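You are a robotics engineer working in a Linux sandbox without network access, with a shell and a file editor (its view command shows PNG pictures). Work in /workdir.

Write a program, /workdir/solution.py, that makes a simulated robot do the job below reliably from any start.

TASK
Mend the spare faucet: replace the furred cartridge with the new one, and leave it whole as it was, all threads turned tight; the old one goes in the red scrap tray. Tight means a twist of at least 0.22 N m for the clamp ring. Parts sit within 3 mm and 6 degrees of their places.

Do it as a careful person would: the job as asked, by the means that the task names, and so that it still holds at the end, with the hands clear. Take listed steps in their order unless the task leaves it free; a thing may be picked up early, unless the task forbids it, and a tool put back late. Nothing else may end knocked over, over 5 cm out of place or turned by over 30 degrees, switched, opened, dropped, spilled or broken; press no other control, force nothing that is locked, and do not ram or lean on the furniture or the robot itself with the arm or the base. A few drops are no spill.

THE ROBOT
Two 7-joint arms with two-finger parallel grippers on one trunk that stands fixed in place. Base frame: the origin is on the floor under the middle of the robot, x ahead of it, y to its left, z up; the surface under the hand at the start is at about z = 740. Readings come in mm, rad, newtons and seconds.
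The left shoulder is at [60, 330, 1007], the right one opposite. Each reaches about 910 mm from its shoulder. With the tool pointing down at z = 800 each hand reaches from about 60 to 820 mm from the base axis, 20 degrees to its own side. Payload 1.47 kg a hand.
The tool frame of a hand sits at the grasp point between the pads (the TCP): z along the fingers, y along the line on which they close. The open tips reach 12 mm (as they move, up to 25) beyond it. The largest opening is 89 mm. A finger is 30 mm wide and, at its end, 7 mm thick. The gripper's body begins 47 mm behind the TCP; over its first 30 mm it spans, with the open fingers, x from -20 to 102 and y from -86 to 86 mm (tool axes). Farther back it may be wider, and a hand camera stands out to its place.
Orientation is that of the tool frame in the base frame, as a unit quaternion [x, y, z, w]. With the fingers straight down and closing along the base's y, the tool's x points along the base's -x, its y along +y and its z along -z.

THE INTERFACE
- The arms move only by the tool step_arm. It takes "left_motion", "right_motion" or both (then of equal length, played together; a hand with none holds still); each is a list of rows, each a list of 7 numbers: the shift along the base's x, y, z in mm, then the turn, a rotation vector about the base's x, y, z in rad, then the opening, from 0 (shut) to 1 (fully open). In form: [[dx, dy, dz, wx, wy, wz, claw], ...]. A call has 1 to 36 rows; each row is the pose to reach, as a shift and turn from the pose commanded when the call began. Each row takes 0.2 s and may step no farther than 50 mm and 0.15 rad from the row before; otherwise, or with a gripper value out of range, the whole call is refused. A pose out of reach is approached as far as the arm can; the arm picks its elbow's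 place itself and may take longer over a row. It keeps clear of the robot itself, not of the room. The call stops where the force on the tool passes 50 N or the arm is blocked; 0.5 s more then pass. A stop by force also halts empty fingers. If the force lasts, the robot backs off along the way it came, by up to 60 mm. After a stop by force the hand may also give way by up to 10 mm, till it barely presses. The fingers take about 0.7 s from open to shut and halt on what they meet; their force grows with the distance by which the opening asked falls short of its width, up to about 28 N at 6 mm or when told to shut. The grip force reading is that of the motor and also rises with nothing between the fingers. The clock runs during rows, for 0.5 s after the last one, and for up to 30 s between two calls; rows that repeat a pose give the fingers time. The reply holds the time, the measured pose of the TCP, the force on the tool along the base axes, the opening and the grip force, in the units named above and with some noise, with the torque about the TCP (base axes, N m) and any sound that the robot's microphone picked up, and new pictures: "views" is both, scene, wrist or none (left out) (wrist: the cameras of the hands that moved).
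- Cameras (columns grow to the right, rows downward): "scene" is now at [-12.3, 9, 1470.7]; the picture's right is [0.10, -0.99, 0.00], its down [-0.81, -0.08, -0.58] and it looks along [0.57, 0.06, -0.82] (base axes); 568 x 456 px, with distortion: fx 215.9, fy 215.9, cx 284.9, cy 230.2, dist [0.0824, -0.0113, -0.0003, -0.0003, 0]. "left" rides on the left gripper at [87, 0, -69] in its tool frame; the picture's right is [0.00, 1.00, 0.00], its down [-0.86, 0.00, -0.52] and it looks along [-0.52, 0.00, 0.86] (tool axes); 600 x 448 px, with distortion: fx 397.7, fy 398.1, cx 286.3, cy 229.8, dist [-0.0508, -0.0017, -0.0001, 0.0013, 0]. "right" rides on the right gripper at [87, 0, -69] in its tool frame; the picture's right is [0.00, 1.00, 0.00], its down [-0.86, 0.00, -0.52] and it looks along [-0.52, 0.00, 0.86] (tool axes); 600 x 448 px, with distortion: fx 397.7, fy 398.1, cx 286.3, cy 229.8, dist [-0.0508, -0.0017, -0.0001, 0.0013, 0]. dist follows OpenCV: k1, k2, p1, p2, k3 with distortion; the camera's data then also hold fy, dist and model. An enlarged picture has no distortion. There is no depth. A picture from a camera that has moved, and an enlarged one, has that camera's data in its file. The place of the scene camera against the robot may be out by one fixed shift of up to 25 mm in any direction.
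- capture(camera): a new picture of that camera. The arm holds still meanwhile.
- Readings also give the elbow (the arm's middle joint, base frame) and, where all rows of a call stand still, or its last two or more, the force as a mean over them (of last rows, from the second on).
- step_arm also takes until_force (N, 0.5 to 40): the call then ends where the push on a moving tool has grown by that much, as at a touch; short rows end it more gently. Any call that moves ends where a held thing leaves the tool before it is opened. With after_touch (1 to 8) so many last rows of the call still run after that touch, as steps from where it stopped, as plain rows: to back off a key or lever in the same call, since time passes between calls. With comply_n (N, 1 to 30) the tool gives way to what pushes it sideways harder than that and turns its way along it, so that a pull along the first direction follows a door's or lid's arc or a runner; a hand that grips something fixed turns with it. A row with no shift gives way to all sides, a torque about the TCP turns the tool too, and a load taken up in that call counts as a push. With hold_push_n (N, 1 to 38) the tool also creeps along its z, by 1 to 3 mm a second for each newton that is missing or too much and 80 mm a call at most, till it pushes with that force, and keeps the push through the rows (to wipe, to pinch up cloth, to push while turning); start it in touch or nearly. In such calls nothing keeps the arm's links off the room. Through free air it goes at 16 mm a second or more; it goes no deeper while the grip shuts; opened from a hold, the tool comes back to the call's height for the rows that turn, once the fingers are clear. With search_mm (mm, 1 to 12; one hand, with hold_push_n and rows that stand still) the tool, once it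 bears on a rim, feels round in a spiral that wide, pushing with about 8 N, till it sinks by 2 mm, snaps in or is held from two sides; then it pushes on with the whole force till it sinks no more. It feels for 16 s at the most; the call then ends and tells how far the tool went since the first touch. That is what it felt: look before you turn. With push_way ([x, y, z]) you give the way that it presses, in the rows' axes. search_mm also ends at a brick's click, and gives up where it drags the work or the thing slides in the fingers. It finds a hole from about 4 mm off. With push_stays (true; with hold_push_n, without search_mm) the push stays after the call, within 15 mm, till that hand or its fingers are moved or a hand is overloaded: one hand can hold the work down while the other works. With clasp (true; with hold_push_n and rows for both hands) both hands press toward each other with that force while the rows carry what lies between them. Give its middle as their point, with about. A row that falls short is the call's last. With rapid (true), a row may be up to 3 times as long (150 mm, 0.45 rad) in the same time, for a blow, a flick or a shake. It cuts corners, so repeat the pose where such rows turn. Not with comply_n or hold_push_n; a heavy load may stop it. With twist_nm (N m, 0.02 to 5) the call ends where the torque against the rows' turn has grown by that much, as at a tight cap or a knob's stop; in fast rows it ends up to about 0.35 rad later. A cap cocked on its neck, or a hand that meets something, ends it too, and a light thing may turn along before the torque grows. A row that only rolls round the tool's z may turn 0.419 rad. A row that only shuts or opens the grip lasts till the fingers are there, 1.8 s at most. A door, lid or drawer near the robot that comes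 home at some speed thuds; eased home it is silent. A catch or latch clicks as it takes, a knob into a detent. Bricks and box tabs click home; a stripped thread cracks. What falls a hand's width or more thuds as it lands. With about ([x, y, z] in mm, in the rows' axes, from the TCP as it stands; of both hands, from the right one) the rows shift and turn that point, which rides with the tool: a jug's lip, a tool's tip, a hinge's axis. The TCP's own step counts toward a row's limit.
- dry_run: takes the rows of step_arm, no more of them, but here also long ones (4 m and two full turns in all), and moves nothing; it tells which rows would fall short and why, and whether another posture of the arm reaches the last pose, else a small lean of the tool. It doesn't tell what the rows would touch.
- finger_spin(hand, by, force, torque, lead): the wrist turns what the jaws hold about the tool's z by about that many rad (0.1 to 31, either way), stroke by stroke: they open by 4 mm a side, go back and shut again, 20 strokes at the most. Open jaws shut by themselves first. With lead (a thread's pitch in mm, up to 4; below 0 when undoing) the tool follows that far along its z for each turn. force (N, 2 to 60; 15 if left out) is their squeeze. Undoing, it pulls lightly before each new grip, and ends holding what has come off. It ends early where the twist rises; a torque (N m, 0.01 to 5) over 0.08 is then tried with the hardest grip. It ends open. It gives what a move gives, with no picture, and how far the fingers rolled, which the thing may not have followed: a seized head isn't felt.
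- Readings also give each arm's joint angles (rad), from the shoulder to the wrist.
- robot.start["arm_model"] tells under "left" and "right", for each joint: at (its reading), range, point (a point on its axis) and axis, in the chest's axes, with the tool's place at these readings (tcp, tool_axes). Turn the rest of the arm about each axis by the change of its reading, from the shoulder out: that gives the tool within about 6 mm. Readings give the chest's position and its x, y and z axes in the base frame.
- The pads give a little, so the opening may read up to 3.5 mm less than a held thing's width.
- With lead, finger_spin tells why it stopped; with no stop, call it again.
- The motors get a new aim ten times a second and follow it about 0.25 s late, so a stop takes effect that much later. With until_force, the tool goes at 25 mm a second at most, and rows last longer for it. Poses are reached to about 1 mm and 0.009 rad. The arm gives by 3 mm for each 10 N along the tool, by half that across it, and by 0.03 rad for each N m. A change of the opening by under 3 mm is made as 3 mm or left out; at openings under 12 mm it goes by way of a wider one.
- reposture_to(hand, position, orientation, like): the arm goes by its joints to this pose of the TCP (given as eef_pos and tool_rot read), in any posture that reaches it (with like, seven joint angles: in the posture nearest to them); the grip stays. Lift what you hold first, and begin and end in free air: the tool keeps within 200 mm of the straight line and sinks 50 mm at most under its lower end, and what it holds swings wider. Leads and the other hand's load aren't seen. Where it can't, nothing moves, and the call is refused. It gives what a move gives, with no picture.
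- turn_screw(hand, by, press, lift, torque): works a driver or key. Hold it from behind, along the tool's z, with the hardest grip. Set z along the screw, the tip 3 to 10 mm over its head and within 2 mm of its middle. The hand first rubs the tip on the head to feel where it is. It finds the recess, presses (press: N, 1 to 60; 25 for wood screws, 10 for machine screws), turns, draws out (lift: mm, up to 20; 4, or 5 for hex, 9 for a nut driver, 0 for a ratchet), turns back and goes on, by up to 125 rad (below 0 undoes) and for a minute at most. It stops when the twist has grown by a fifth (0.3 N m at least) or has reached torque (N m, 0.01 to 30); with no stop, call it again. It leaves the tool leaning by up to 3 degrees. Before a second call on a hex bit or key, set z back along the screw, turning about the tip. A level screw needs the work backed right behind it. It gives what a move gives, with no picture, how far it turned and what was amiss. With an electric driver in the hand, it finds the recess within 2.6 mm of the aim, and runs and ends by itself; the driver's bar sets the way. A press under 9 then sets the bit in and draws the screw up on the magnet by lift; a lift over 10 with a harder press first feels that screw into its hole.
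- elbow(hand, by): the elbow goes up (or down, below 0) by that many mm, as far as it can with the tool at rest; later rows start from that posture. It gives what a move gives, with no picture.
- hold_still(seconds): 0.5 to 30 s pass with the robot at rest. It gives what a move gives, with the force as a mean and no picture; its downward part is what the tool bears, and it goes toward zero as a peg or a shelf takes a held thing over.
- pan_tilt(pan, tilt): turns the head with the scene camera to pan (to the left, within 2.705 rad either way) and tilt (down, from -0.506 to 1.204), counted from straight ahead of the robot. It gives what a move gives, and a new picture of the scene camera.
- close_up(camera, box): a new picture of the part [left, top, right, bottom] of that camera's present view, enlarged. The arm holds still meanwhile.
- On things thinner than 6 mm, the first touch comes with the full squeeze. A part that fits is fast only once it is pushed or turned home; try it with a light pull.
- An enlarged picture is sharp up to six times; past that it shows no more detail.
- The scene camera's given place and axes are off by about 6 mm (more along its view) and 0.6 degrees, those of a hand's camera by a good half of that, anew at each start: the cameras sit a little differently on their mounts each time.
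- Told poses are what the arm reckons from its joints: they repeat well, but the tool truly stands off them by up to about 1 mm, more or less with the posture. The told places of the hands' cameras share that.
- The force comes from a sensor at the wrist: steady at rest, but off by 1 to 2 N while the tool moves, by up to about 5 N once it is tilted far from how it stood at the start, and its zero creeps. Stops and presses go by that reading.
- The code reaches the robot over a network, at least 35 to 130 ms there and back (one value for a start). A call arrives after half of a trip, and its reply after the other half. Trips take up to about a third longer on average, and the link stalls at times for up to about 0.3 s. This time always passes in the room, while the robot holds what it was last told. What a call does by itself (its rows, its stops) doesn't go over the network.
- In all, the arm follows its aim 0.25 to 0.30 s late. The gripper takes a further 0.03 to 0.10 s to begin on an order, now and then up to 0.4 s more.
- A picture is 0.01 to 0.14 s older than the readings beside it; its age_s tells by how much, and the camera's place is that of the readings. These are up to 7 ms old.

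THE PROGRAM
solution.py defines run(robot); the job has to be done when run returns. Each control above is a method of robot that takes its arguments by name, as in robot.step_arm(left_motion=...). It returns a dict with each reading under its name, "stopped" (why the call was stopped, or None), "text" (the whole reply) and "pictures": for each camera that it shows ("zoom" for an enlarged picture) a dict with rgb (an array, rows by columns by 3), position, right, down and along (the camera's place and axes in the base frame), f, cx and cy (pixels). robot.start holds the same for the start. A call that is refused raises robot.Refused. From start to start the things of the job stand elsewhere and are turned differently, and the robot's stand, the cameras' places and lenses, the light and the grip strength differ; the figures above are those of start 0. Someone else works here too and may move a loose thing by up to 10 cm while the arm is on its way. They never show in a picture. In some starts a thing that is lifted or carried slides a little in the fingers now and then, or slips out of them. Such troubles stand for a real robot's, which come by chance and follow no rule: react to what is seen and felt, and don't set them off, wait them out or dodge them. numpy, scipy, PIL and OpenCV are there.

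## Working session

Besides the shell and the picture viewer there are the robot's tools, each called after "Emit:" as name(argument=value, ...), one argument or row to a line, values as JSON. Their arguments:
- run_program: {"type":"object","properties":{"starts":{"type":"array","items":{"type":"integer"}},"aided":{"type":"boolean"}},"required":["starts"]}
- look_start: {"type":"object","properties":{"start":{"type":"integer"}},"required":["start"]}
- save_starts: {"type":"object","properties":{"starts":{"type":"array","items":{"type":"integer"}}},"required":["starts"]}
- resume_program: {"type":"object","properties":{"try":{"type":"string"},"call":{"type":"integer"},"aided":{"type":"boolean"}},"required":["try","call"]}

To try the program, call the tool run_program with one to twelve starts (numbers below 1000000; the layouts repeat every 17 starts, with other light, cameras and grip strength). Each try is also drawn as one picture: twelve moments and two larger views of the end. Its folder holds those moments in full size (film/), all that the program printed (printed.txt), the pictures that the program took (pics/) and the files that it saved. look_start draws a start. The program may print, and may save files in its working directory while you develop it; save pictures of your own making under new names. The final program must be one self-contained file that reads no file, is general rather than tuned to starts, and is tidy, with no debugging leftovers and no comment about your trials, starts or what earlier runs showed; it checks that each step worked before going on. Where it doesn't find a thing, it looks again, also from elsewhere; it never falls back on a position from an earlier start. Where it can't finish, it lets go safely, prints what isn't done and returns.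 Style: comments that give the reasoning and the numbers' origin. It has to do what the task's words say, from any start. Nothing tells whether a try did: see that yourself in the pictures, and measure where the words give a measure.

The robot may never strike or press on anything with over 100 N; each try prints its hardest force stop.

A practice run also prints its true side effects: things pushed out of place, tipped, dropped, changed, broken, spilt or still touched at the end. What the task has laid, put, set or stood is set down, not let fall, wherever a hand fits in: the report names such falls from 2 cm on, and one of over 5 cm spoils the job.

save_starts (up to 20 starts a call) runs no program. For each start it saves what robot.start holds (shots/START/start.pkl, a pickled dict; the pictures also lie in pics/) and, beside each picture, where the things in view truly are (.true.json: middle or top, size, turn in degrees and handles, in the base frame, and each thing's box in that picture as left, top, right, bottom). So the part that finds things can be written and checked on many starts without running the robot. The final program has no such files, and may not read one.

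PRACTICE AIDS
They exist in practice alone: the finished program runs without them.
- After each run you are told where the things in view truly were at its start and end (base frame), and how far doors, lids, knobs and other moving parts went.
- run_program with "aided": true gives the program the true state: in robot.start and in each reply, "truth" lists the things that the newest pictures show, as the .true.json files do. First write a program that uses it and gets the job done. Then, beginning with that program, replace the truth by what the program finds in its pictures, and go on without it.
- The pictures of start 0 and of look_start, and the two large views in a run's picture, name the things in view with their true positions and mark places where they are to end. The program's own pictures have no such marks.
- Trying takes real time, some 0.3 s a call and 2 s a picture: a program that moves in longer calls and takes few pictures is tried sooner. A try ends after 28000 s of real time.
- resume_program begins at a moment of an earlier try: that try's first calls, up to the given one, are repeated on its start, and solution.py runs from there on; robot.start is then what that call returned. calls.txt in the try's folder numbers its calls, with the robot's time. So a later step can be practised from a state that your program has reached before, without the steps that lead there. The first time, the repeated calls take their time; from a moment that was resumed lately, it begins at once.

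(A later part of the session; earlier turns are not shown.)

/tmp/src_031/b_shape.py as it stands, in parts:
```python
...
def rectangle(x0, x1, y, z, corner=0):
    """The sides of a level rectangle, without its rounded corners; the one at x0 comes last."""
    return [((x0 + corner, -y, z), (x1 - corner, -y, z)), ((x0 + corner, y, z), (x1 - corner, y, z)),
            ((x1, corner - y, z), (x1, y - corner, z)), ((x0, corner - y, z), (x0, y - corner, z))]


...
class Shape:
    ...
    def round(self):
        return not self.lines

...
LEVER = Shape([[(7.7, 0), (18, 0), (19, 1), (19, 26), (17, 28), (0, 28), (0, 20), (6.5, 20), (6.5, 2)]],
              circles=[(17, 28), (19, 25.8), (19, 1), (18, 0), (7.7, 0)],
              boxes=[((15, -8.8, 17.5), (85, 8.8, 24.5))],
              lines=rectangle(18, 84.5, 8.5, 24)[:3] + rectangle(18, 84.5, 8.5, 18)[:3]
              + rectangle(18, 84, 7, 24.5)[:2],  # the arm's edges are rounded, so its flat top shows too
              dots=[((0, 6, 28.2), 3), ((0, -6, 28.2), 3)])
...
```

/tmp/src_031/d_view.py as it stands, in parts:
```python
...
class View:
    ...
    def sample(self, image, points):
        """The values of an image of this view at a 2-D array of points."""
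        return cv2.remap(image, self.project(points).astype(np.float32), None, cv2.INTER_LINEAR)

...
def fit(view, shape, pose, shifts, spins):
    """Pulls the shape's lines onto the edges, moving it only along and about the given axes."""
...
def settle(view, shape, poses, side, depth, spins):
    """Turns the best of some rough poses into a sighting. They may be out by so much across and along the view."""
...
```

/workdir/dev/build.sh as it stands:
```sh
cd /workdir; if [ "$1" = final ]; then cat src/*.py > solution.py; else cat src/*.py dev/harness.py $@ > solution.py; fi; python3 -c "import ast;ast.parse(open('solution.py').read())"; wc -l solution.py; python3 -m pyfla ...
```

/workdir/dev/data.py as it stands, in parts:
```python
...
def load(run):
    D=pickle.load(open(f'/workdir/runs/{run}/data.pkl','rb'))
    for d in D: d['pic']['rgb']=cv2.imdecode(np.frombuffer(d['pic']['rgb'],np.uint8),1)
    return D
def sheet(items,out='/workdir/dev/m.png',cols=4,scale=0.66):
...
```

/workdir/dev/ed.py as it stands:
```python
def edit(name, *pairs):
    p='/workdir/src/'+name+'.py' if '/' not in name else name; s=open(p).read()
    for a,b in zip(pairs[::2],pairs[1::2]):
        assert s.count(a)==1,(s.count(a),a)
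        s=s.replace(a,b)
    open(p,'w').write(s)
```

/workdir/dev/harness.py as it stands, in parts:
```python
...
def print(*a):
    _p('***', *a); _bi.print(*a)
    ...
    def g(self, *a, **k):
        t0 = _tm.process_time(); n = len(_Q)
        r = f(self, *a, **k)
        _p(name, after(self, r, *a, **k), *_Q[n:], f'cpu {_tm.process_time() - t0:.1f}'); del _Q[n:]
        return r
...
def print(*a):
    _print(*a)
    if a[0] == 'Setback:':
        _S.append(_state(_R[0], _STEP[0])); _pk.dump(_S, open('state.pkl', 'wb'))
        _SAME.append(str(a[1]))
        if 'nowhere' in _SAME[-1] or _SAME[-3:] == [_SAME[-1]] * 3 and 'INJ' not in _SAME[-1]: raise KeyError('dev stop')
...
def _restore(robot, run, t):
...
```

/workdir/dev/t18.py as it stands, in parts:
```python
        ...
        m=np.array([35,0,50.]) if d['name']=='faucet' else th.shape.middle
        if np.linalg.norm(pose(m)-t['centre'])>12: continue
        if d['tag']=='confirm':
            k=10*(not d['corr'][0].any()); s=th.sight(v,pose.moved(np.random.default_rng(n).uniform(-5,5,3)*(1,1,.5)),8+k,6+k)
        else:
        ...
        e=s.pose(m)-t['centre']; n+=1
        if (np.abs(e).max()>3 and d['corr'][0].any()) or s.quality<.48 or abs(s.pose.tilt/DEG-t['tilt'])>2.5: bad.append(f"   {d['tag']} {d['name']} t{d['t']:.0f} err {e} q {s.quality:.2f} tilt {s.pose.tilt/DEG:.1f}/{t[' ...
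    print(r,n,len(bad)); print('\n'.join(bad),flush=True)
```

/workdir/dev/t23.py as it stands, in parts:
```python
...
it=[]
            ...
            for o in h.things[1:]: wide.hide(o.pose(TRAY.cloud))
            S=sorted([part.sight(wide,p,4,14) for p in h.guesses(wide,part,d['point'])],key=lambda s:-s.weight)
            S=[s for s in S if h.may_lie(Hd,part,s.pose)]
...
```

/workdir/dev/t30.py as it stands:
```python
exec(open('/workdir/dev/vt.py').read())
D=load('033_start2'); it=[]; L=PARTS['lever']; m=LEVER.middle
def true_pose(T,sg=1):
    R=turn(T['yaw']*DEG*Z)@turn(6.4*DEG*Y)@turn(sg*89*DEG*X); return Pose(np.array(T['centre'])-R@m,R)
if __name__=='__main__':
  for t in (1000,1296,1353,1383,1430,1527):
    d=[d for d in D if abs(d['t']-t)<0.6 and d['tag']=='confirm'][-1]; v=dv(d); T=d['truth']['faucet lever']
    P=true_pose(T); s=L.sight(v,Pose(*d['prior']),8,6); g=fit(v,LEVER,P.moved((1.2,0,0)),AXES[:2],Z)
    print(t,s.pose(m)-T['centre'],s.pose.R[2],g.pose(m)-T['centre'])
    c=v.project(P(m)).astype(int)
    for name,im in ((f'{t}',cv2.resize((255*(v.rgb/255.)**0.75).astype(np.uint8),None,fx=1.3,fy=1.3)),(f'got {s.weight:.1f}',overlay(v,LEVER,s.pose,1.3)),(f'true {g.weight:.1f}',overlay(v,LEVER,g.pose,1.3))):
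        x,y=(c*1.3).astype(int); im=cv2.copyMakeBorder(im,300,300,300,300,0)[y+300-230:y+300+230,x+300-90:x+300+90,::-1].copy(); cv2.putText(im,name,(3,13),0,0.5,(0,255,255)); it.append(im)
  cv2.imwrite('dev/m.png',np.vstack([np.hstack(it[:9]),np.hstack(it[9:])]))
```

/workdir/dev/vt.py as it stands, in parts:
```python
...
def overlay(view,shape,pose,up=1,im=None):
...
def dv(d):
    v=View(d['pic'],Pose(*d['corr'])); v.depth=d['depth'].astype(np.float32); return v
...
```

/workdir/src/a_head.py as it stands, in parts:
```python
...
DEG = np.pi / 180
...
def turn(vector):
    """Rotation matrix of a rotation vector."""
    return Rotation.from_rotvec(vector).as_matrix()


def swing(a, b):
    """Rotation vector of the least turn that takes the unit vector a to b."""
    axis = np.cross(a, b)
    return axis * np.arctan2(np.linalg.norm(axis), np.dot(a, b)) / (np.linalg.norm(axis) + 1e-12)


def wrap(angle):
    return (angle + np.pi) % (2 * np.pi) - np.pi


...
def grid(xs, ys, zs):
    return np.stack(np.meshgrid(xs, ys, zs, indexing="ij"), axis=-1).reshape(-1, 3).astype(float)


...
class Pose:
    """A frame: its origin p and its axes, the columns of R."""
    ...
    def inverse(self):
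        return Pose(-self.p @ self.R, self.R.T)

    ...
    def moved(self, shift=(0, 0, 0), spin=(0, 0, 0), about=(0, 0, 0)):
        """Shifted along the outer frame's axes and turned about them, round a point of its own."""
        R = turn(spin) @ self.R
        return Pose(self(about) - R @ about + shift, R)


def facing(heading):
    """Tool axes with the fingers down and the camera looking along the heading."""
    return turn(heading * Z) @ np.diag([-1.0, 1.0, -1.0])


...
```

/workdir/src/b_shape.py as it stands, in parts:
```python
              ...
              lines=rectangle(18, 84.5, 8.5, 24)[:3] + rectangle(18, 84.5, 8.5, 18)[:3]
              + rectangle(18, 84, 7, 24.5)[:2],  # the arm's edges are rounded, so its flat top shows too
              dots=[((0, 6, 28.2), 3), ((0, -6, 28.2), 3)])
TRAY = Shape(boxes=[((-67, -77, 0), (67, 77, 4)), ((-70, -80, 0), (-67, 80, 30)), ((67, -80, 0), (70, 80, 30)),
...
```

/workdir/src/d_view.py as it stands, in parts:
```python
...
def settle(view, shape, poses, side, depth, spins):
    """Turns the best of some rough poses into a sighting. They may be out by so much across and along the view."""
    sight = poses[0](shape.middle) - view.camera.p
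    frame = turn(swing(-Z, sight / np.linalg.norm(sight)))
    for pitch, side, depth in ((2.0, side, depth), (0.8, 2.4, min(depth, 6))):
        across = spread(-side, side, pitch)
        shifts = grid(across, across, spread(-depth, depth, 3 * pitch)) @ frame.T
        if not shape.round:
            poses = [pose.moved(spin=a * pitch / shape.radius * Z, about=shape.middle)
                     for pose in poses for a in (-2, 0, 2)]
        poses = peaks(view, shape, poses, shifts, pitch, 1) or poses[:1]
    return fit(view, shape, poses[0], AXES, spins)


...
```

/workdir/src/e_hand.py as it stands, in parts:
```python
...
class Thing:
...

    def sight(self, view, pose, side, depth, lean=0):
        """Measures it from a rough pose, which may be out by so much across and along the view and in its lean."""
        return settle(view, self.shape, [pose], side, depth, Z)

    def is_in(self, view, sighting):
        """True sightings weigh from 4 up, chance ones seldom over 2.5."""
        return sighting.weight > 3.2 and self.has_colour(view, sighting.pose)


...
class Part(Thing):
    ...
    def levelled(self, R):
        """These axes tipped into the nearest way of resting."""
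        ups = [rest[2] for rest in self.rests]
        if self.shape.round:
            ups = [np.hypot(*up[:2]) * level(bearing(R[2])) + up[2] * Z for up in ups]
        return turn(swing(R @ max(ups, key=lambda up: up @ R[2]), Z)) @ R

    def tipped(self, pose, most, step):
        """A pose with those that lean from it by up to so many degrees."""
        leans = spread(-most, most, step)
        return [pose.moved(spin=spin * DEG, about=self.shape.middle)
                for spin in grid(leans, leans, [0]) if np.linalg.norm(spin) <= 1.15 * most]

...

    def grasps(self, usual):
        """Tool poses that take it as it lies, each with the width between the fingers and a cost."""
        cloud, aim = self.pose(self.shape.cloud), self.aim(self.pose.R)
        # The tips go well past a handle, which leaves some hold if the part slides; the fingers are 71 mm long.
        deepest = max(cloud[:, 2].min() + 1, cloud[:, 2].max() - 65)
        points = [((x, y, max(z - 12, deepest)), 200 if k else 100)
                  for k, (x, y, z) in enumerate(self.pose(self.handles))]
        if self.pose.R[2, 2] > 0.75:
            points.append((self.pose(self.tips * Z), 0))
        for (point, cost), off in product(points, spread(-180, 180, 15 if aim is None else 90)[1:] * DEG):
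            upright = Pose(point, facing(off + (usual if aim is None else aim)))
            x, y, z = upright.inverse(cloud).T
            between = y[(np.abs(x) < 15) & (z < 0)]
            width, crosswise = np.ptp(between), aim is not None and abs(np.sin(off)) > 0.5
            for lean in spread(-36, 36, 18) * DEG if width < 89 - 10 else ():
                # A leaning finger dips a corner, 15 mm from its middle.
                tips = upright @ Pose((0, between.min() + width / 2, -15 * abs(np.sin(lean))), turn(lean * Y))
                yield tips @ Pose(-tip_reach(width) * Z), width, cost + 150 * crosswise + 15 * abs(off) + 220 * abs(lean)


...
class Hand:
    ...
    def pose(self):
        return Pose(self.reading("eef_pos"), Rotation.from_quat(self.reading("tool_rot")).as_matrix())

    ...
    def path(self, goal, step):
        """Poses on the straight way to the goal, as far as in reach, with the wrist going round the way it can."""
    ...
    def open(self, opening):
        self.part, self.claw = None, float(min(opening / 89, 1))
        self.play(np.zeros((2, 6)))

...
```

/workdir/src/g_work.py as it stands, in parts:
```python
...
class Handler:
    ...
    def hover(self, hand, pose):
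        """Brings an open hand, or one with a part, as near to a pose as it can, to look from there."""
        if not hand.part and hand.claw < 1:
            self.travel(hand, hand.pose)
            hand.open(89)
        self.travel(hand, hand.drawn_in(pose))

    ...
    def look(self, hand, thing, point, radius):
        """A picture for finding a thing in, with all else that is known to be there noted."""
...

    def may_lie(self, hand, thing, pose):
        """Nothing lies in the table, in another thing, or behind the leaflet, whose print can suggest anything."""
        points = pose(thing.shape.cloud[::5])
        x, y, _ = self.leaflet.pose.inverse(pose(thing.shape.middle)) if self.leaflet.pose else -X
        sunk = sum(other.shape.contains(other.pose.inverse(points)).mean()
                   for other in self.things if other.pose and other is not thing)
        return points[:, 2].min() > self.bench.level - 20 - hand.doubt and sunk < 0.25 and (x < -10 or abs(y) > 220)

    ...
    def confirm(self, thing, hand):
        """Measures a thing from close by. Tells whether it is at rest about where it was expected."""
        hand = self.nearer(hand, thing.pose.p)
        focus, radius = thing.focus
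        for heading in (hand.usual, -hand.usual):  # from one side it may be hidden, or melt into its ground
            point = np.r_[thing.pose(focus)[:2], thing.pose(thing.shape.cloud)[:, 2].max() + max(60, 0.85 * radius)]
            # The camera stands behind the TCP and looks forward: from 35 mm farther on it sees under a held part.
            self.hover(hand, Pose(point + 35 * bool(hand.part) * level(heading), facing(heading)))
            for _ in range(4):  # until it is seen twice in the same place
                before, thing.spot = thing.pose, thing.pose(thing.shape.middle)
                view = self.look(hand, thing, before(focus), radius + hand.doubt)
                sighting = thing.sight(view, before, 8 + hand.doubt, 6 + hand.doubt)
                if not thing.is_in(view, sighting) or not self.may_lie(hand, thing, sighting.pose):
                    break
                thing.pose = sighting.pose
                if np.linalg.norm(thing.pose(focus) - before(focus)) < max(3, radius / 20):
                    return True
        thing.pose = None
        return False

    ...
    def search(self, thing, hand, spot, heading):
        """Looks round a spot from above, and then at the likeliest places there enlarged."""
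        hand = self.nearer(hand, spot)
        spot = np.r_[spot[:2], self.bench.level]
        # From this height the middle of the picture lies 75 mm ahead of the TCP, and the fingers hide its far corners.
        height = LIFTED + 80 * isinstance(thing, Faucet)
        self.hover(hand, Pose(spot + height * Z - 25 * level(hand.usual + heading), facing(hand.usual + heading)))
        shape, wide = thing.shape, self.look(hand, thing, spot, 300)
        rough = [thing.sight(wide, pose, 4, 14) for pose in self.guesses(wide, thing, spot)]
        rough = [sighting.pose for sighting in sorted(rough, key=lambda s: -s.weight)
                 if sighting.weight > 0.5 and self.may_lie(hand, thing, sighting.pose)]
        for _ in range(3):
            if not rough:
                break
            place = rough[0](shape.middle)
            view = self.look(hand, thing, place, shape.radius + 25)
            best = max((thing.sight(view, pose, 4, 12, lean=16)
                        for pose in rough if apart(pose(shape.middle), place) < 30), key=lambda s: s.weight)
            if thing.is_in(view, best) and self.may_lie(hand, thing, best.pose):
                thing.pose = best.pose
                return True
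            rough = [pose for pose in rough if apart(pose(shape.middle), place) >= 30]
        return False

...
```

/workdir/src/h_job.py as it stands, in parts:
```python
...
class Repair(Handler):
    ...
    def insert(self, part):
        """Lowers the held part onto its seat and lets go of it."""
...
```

View /workdir/dev/m.png

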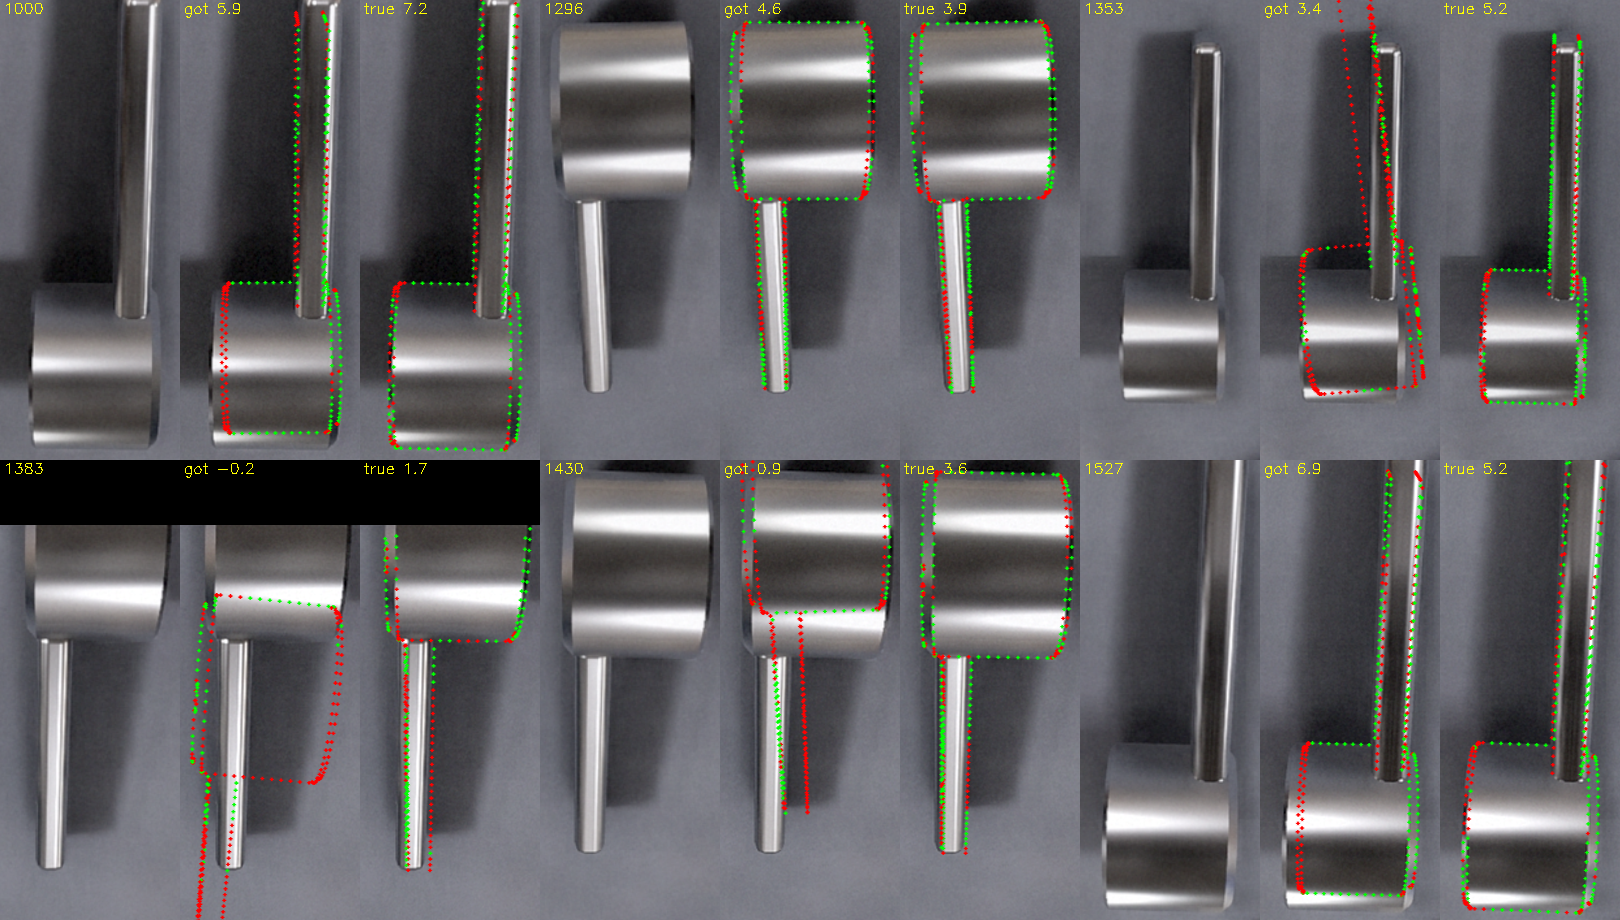

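```bash
cd /workdir; cat > /tmp/e7.py <<'E'
import sys; sys.path.insert(0,'dev')
from ed import edit
edit('b_shape','''              + rectangle(18, 84, 7, 24.5)[:2],  # the arm's edges are rounded, so its flat top shows too
''','''              + rectangle(18, 84, 7, 24.5)[:2]  # the arm's edges are rounded, so its flat top shows too
              + [((x, y, 18), (x, y, 24)) for x in (17.5, 84.5) for y in (-8.5, 8.5)],
''')
edit('d_view','''    """Turns the best of some rough poses into a sighting. They may be out by so much across and along the view."""
    sight = poses[0](shape.middle) - view.camera.p
    frame = turn(swing(-Z, sight / np.linalg.norm(sight)))
''','''    """Turns the best of some rough poses into a sighting.

    They may be out by so much across and along the view; with no depth given, they keep their height.
    """
    sight = poses[0](shape.middle) - view.camera.p
    frame = turn(swing(-Z, sight / np.linalg.norm(sight))) if depth else AXES
''','return fit(view, shape, poses[0], AXES, spins)','return fit(view, shape, poses[0], AXES if depth else (X, Y), spins)')
s=open('src/e_hand.py').read()
a=s.index('    def sight(self, view, pose, side, depth, lean=0):'); b=s.index('    def is_in(')
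s=s[:a]+s[b:]
a=s.index('    def sight(self, view, pose, side, depth, lean=0):'); b=s.index('    def grasps(')
s=s[:a]+s[b:]
open('src/e_hand.py','w').write(s)
edit('g_work','''    def may_lie(self, hand, thing, pose):
''','''    def sight(self, view, thing, pose, side, depth, lean=0):
        """Measures a thing from a rough pose, which may be out by so much across and along the view, and in lean."""
        shape, ground = thing.shape, self.bench.level
        if not isinstance(thing, Part):
            return settle(view, shape, [pose], side, depth, Z)
        middle, R = pose(shape.middle), thing.levelled(pose.R)
        flat, ray = Pose(middle - R @ shape.middle, R), middle - view.camera.p
        height = flat(shape.cloud)[:, 2].min() - ground
        # Most often a part lies flat, and on the table. The less a fit is free, the less reflections can mislead it.
        fits = [(0, settle(view, shape, thing.tipped(pose, lean, 8), side, depth, AXES)),
                (1, settle(view, shape, [flat], side, depth, Z))]
        if height < 25:
            fits.append((1.5, settle(view, shape, [flat.moved(-ray * height / ray[2])], side + 2, 0, Z)))
        return max(((favour + seen.weight - max(ground - 2 - seen.pose(shape.cloud)[:, 2].min(), 0), seen)
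                    for favour, seen in fits), key=lambda judged: judged[0])[1]

    def may_lie(self, hand, thing, pose):
''','thing.sight(view, before,','self.sight(view, thing, before,','thing.sight(view, pose, 4, 12, lean=16)','self.sight(view, thing, pose, 4, 12, lean=16)','thing.sight(wide, pose, 4, 14)','self.sight(wide, thing, pose, 4, 14)')
s=open('dev/vt.py').read()
s+='''
_J=Repair(_Rb); _J.bench.level=740.3
def sight(*a,**k): return _J.sight(*a,**k)
'''
open('dev/vt.py','w').write(s)
s=open('dev/t18.py').read().replace('th.sight(v,','sight(v,th,').replace("if np.linalg.norm(pose(m)-t['centre'])>12: continue","if np.linalg.norm(pose(m)-t['centre'])>22: continue").replace("s.quality<.48","s.weight<4").replace("q {s.quality:.2f}","w {s.weight:.1f}")
open('dev/t18.py','w').write(s)
s=open('dev/t23.py').read().replace('part.sight(wide,','sight(wide,part,'); open('dev/t23.py','w').write(s)
E
python3 /tmp/e7.py; cd dev; (python3 t18.py 024_start11 024_start13 024_start9 024_start14 025_start0 031_start2 031_start3 023_start7 023_start12 023_start16 > /tmp/a.txt & python3 t18.py 033_start2 > /tmp/b.txt; wait); cat /tmp/a.txt /tmp/b.txt | grep .
```

```text
024_start11 17 0
024_start13 19 0
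024_start9 20 0
024_start14 18 0
025_start0 25 0
031_start2 8 0
031_start3 15 0
023_start7 25 0
023_start12 19 0
023_start16 31 0
033_start2 43 29
   confirm lever t1000 err [ 0.19 -0.09  0.37] w 3.9 tilt 90.0/89
   confirm lever t1000 err [ 0.85 -0.08  0.37] w 2.9 tilt 90.0/89
   confirm lever t1000 err [-1.03 -0.17  0.37] w -0.1 tilt 90.0/89
   confirm lever t1021 err [ 0.82 -0.11  0.37] w 3.4 tilt 90.0/89
   confirm lever t1029 err [  3.79 -29.28   0.37] w 3.6 tilt 90.0/89
   confirm lever t1069 err [ 0.28 23.06  0.37] w 1.1 tilt 90.0/89
   confirm lever t1075 err [ 2.02 -5.65  0.37] w 2.2 tilt 90.0/89
   confirm lever t1122 err [ 1.69  3.65 -0.64] w 1.8 tilt 90.0/89
   confirm lever t1122 err [0.24 0.09 0.37] w 3.2 tilt 90.0/89
   confirm lever t1128 err [-0.96 -0.87  0.37] w 0.8 tilt 90.0/89
   confirm lever t1214 err [-0.13 18.81 15.87] w 0.4 tilt 90.0/89
   confirm lever t1220 err [-0.59 32.41  0.37] w -0.0 tilt 90.0/89
   confirm lever t1259 err [0.47 0.25 0.55] w 2.2 tilt 90.0/89
   confirm lever t1259 err [0.75 1.41 0.37] w 2.9 tilt 90.0/89
   confirm lever t1289 err [-1.1   0.48  0.37] w 2.1 tilt 90.0/89
   confirm lever t1296 err [ 2.48 -0.34  0.37] w 3.9 tilt 90.0/89
   confirm lever t1332 err [ 1.75 -0.57  0.37] w 2.7 tilt 90.0/89
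   confirm lever t1332 err [ 1.9  -0.5   0.37] w 3.7 tilt 90.0/89
   confirm lever t1424 err [-1.21 -0.38  0.37] w 0.7 tilt 90.0/89
   confirm lever t1430 err [ 1.5  -8.68  0.37] w 0.2 tilt 90.0/89
   confirm lever t1482 err [1.25 1.44 0.37] w 1.0 tilt 90.0/89
   confirm lever t1482 err [1.06 1.55 0.37] w 2.8 tilt 90.0/89
   confirm lever t1488 err [ 2.36 -8.54  0.37] w 1.6 tilt 90.0/89
   confirm lever t1507 err [0.66 1.79 0.37] w 3.4 tilt 90.0/89
   confirm lever t1551 err [  0.35 -11.85   0.37] w 0.7 tilt 90.0/89
   confirm lever t1579 err [ 1.6  -8.25  0.37] w 0.5 tilt 90.0/89
   confirm lever t1597 err [ 0.51 -0.54  0.37] w 3.7 tilt 90.0/89
   confirm lever t1674 err [-2.1  -1.7   0.37] w 0.8 tilt 90.0/89
   confirm lever t1674 err [ 1.56 -2.67 -3.16] w 4.1 tilt 90.0/89
```

```bash
cd /workdir; cat > dev/t31.py <<'E'
__name__='x'; exec(open('/workdir/dev/t30.py').read())
import matplotlib; matplotlib.use('Agg'); import matplotlib.pyplot as plt
fig,ax=plt.subplots(2,2,figsize=(16,9))
for t in (1000,1296,1353,1430,1527,1021,1259,1507):
    d=[d for d in D if abs(d['t']-t)<0.6 and d['tag']=='confirm'][-1]; v=dv(d); T=d['truth']['faucet lever']
    P=true_pose(T); g=fit(v,LEVER,P.moved((1.2,0,0)),AXES[:2],Z).pose
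    z=np.arange(-4,32,0.1); gray=v.rgb.mean(2).astype(np.float32); eye=g.inverse(v.camera.p); a0=np.arctan2(eye[1],eye[0])
    hub=np.array([[(19*np.cos(a),19*np.sin(a),zz) for zz in z] for a in a0+np.linspace(-.6,.6,60)])
    arm=np.array([[(x,8.8,zz) for zz in z] for x in np.linspace(35,70,40)])
    for k,pts in enumerate((hub,arm)):
        im=v.sample(gray,g(pts)); e=np.abs(np.gradient(im,axis=1)).mean(0)
        ax[0,k].plot(z,im.mean(0),label=f'{t} eye z {eye[2]:.0f}'); ax[1,k].plot(z,e/e.max())
for a in ax.ravel(): a.set_xticks(range(-4,32,2)); a.grid()
ax[0,0].legend(); plt.tight_layout(); plt.savefig('dev/m.png',dpi=85)
E
python3 dev/t31.py 2>&1 | tail -3
```

```text
    import matplotlib; matplotlib.use('Agg'); import matplotlib.pyplot as plt
    ^^^^^^^^^^^^^^^^^
ModuleNotFoundError: No module named 'matplotlib'
```

```bash
cd /workdir; cat > dev/t31.py <<'E'
__name__='x'; exec(open('/workdir/dev/t30.py').read())
rows=[]
for t in (1000,1296,1353,1430,1527,1021,1259,1507):
    d=[d for d in D if abs(d['t']-t)<0.6 and d['tag']=='confirm'][-1]; v=dv(d); T=d['truth']['faucet lever']
    P=true_pose(T); g=fit(v,LEVER,P.moved((1.2,0,0)),AXES[:2],Z).pose
    z=np.arange(-4,32,0.05); rgb=(255*(v.rgb/255.)**0.7).astype(np.uint8); eye=g.inverse(v.camera.p); a0=np.arctan2(eye[1],eye[0])
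    hub=np.array([[(19*np.cos(a),19*np.sin(a),zz) for zz in z] for a in a0+np.linspace(-.9,.9,100)])
    arm=np.array([[(x,8.0,zz) for zz in z] for x in np.linspace(15,90,100)])
    r=[]
    for pts in (hub,arm):
        im=v.sample(rgb,g(pts))[...,::-1].copy()
        for zz in range(-4,32,2): cv2.line(im,(int((zz+4)*20),0),(int((zz+4)*20),6),(0,0,255),1); cv2.putText(im,str(zz),(int((zz+4)*20)-5,17),0,0.33,(0,255,255))
        r.append(im)
    cv2.putText(r[1],f'{t} eye {eye.round()}',(5,60),0,0.5,(0,255,255)); rows.append(np.hstack(r))
cv2.imwrite('dev/m.png',np.vstack(rows))
E
python3 dev/t31.py 2>&1 | tail -3
```

```text
(no output)
```

View /workdir/dev/m.png

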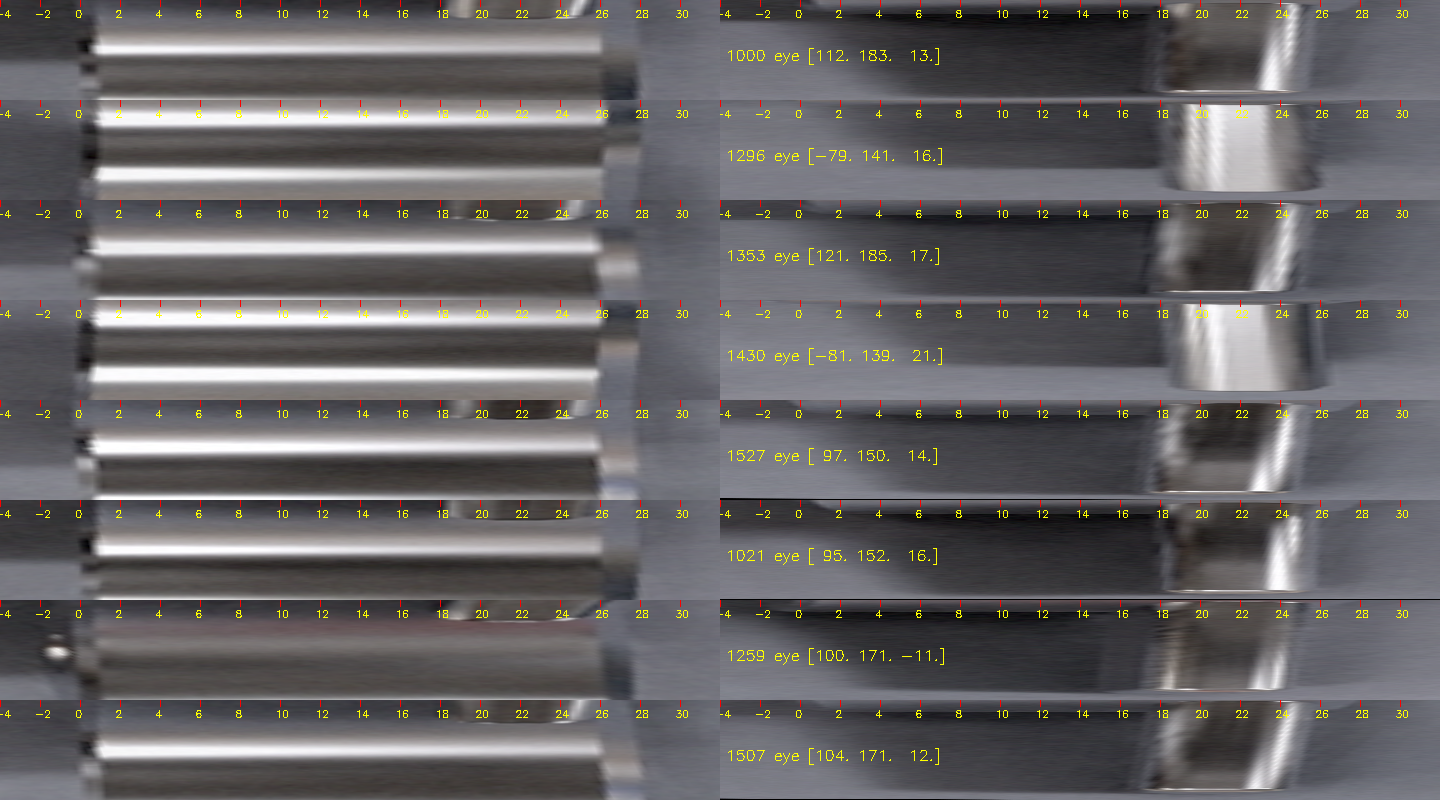

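```bash
cd /workdir; cat > dev/t32.py <<'E'
__name__='x'; exec(open('/workdir/dev/t30.py').read())
import dataclasses,sys
side=[d for r in ('033_start2','031_start2') for d in load(r) if d['tag']=='confirm' and d['name']=='lever' and d['truth']['faucet lever']['tilt']>80 and np.linalg.norm(Pose(*d['prior'])(m)-d['truth']['faucet lever']['centre'])<12][::2]
top=[d for r in ('024_start11','024_start13','024_start9','024_start14','023_start7','023_start12','023_start16') for d in load(r) if d['tag']=='confirm' and d['name']=='lever' and np.linalg.norm(Pose(*d['prior'])(m)-d['truth']['faucet lever']['centre'])<12][::2]
V=[(dv(d),d['truth']['faucet lever']) for d in side+top]
def mk(longs,ends,box):
    lines=[((18,s*y,z),(x,s*y,z)) for x,y,z in longs for s in (-1,1)]+[((x,-y,z),(x,y,z)) for x,y,z in ends]+[((x,y,19),(x,y,25)) for x in (17.5,84.5) for y in (-8.5,8.5)]
    return dataclasses.replace(LEVER,lines=lines,boxes=[box])
B=((15,-9,18),(85,9,26)); B2=((15,-8.6,18.4),(85,8.6,25.6))
var={'old':LEVER,
 'faces':mk([(83,6.5,26),(83,6.5,18),(83,9,20.5),(83,9,23.5)],[(82.5,6.5,26),(82.5,6.5,18),(85,6.5,23.5),(85,6.5,20.5)],B2),
 'mid':mk([(84,8.4,25.2),(84,8.4,18.8)],[(84.4,8,25.2),(84.4,8,18.8)],B2),
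 'mid+top':mk([(84,8.5,24.8),(84,8.5,19.2),(83,6.8,26)],[(84.5,8,24.8),(84.5,8,19.2)],B2),
 'f7':mk([(83,7,26),(83,7,18),(83,9,20),(83,9,24)],[(85,7,24),(85,7,20)],B2),
 'f7b':mk([(83,7,26),(83,7,18),(83,8.8,20),(83,8.8,24)],[(84.7,7,24),(84.7,7,20)],B),
 'tb':mk([(83,7,26),(83,7,18),(84,9,22)],[(85,7,22)],B2),
}
for name in sys.argv[1:]:
    sh=var[name]; part=dataclasses.replace(L,shape=sh); out=[]; g=np.random.default_rng(0)
    for v,T in V:
        R=true_pose(T).R if T['tilt']>80 else turn(T['yaw']*DEG*Z); P=Pose(np.array(T['centre'])-R@m,R)
        s=sight(v,part,P.moved(g.uniform(-4,4,3),spin=g.uniform(-2,2)*DEG*Z,about=m),8,6); out.append([s.weight,*(s.pose(m)-T['centre']),wrap(s.pose.yaw-T['yaw']*DEG)/DEG])
    out=np.array(out)
    for o in (out[:len(side)],out[len(side):]): print(name,len(o),'w',np.percentile(o[:,0],(0,20,50)).round(1),'mean',o[:,1:].mean(0),'sd',o[:,1:].std(0),flush=True)
E
(python3 dev/t32.py old faces mid tb > /tmp/a.txt & python3 dev/t32.py mid+top f7 f7b > /tmp/b.txt; wait); cat /tmp/a.txt /tmp/b.txt
```

```text
old 16 w [1.3 2.6 4.9] mean [ 1.41  0.08  0.22 -0.6 ] sd [0.62 1.   0.67 0.76]
old 19 w [11.1 11.7 12. ] mean [-0.02  0.22  0.44 -0.05] sd [0.48 0.9  0.43 0.55]
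faces 16 w [0.9 2.7 4.5] mean [0.87 0.05 0.17 0.21] sd [0.84 0.77 0.89 1.75]
faces 19 w [11.1 11.9 12.2] mean [0.06 0.21 0.44 0.07] sd [0.57 0.9  0.39 0.63]
mid 16 w [0.4 3.7 5. ] mean [ 0.88 -0.22  0.55  0.1 ] sd [0.95 0.5  0.44 1.34]
mid 19 w [10.  10.3 10.7] mean [0.05 0.2  0.42 0.07] sd [0.54 0.89 0.35 0.67]
tb 16 w [1.4 2.1 3.5] mean [ 1.2   0.62  0.06 -0.34] sd [1.15 1.86 0.97 1.41]
tb 19 w [10.9 11.6 12. ] mean [-0.04  0.23  0.46 -0.09] sd [0.47 0.89 0.33 0.56]
mid+top 16 w [1.4 3.3 4.5] mean [ 0.45 -0.1   0.1   0.6 ] sd [0.7  1.19 1.4  0.89]
mid+top 19 w [11.  11.5 12.1] mean [0.04 0.23 0.51 0.04] sd [0.45 0.88 0.35 0.55]
f7 16 w [-0.4  2.9  3.6] mean [ 1.15  0.07  0.38 -0.31] sd [0.89 1.45 0.43 1.36]
f7 19 w [11.5 12.1 12.3] mean [-0.03  0.22  0.47 -0.08] sd [0.48 0.88 0.33 0.56]
f7b 16 w [1.2 2.3 3.9] mean [ 1.04 -0.07  0.47 -0.23] sd [0.67 0.94 0.82 1.23]
f7b 19 w [10.6 11.8 12.2] mean [ 0.01  0.22  0.44 -0.01] sd [0.45 0.89 0.35 0.56]
```

```bash
cd /workdir; cat > /tmp/e8.py <<'E'
import sys; sys.path.insert(0,'dev')
from ed import edit
edit('b_shape','''              boxes=[((15, -8.8, 17.5), (85, 8.8, 24.5))],
              lines=rectangle(18, 84.5, 8.5, 24)[:3] + rectangle(18, 84.5, 8.5, 18)[:3]
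              + rectangle(18, 84, 7, 24.5)[:2]  # the arm's edges are rounded, so its flat top shows too
              + [((x, y, 18), (x, y, 24)) for x in (17.5, 84.5) for y in (-8.5, 8.5)],
''','''              boxes=[((15, -8.6, 18.4), (85, 8.6, 25.6))],
              lines=rectangle(18, 84.5, 8.5, 24.8)[:3] + rectangle(18, 84.5, 8.5, 19.2)[:3]
              + rectangle(18, 83, 6.8, 26)[:2]  # the arm's edges are rounded, so its flat top shows too
              + [((x, y, 19), (x, y, 25)) for x in (17.5, 84.5) for y in (-8.5, 8.5)],
''')
edit('h_job','[(56, 0, 21), (0, 0, 14), (38, 0, 21), (76, 0, 21)]','[(56, 0, 22), (0, 0, 14), (38, 0, 22), (76, 0, 22)]')
E
python3 /tmp/e8.py; cat > dev/x5.py <<'E'


def experiment(robot):
    j, s = _restore(robot, '031_start2', 872)
    j.bench.look(); h = j.left; c = np.array([558, 211, 755.])
    for a in range(0, 300, 30):
        j.hover(h, Pose((558, 211, 838), facing(a * DEG)))
        def confirm(): j.look(h, j.lever, c, LEVER.radius + 12)
        confirm()
E
bash dev/build.sh dev/x5.py
```

```text
1608 solution.py
```

Emit:
resume_program(
  try="031_start2",
  call=372,
  aided=true,
)

```text
start 2: the program ran to its end; ended at 899 s after 24 calls; force stops 0; side effects: none; picture: runs/034_start2/film.png
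truly, at the start (base frame, mm): spare faucet middle [630.0, -94.0, 790.0], turned -91.0 degrees; new cartridge middle [593.0, -342.0, 783.0], turned -105.0 degrees; dome cover middle [631.0, -59.0, 844.0], turned -91.0 degrees; faucet lever middle [630.0, -92.0, 878.0], turned -91.0 degrees; scrap tray top [681.0, 249.0, 744.0], turned -90.0 degrees
truly, at the end (base frame, mm): spare faucet middle [630.0, -94.0, 790.0], turned -91.0 degrees; new cartridge middle [593.0, -342.0, 783.0], turned -105.0 degrees; dome cover middle [631.0, -59.0, 844.0], turned -91.0 degrees; faucet lever middle [558.0, 211.0, 755.0], turned 77.0 degrees; furred cartridge middle [631.0, -59.0, 845.0], turned -91.0 degrees; red scrap tray middle [681.0, 249.0, 755.0], turned -90.0 degrees; faucet leaflet middle [941.0, -3.0, 873.0], turned -97.0 degrees; white parts tray middle [592.0, -383.0, 747.0], turned -105.0 degrees
```

```bash
cd /workdir; cat > dev/t33.py <<'E'
__name__='x'; exec(open('/workdir/dev/t30.py').read())
g=np.random.default_rng(0); it=[]
for k,d in enumerate(load('034_start2')):
    v=dv(d); T=d['truth']['faucet lever']; P=true_pose(T)
    S=[sight(v,L,P.moved(g.uniform(-5,5,3),spin=g.uniform(-3,3)*DEG*Z,about=m),8,6) for _ in range(5)]
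    print(30*k,[f'{s.weight:.1f}/{np.linalg.norm(s.pose(m)-T["centre"]):.0f}' for s in S])
    it.append((str(30*k),overlay(v,LEVER,S[0].pose)))
sheet(it,cols=5,scale=0.55)
E
python3 dev/t33.py
```

```text
0 ['8.3/1', '8.3/1', '8.3/1', '8.3/1', '8.3/1']
30 ['7.7/2', '7.7/2', '7.7/2', '7.7/2', '7.7/2']
60 ['3.6/1', '2.8/2', '4.3/2', '4.5/2', '4.3/2']
90 ['3.8/1', '5.8/1', '6.6/2', '9.7/2', '10.0/2']
120 ['8.7/2', '8.6/2', '8.7/2', '8.7/2', '8.6/2']
150 ['8.3/2', '8.4/2', '8.1/2', '8.3/2', '8.2/2']
180 ['8.5/2', '8.5/2', '8.5/2', '8.5/2', '8.5/2']
210 ['8.8/2', '8.8/2', '8.9/2', '8.7/2', '8.8/2']
240 ['2.0/0', '2.5/0', '4.1/2', '3.3/1', '3.1/1']
270 ['3.9/2', '2.3/2', '5.0/2', '2.1/2', '4.0/2']
```

View /workdir/dev/m.png

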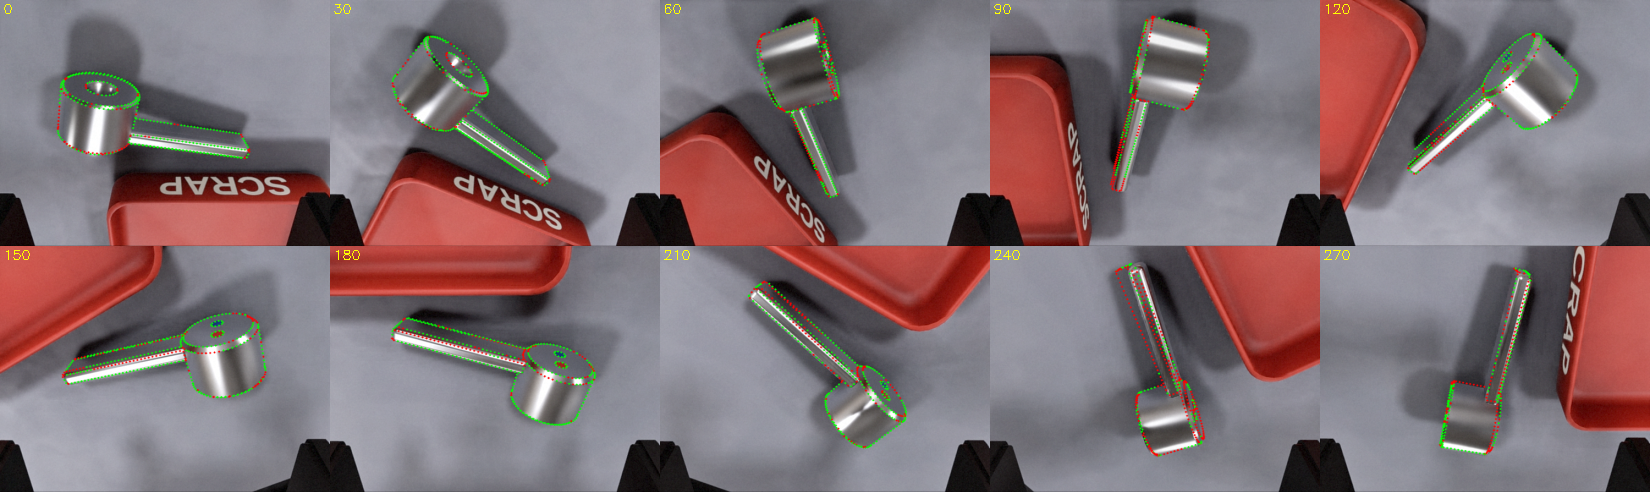

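```bash
cd /workdir; ls; ls dev; wc -l src/*.py; cat dev/build.sh
```

```text
dev
pics
runs
shots
solution.py
src
start0
bias.py
build.sh
c1.py
corr.pkl
data.py
e1.py
e10.py
e11.py
e12.py
e13.py
e2.py
e3.py
e4.py
e5.py
e6.py
e7.py
e8.py
e9.py
ed.py
h1.py
h2.py
harness.py
inj.py
last.sh
lib0.py
m.png
m2.png
mkstate.py
mont.py
o.txt
ov.py
ov0.png
ov12.png
ov6.png
p4
solution_027.txt
t1.py
t10.py
t11.py
t12.py
t13.py
t14.py
t15.py
t16.py
t17.py
t18.py
t19.py
t2.py
t20.py
t21.py
t22.py
t23.py
t24.py
t25.py
t26.py
t27.py
t28.py
t29.py
t3.py
t30.py
t31.py
t32.py
t33.py
t4.py
t5.py
t6.py
t7.py
t8.py
t9.py
top.py
top_all.png
vt.py
x1.py
x2.py
x3.py
x4.py
x5.py
  121 src/a_head.py
  156 src/b_shape.py
  227 src/d_view.py
  278 src/e_hand.py
   80 src/f_bench.py
  347 src/g_work.py
  263 src/h_job.py
 1472 total
cd /workdir; if [ "$1" = final ]; then cat src/*.py > solution.py; else cat src/*.py dev/harness.py $@ > solution.py; fi; python3 -c "import ast;ast.parse(open('solution.py').read())"; wc -l solution.py; python3 -m pyflakes solution.py 2>/dev/null | head
```

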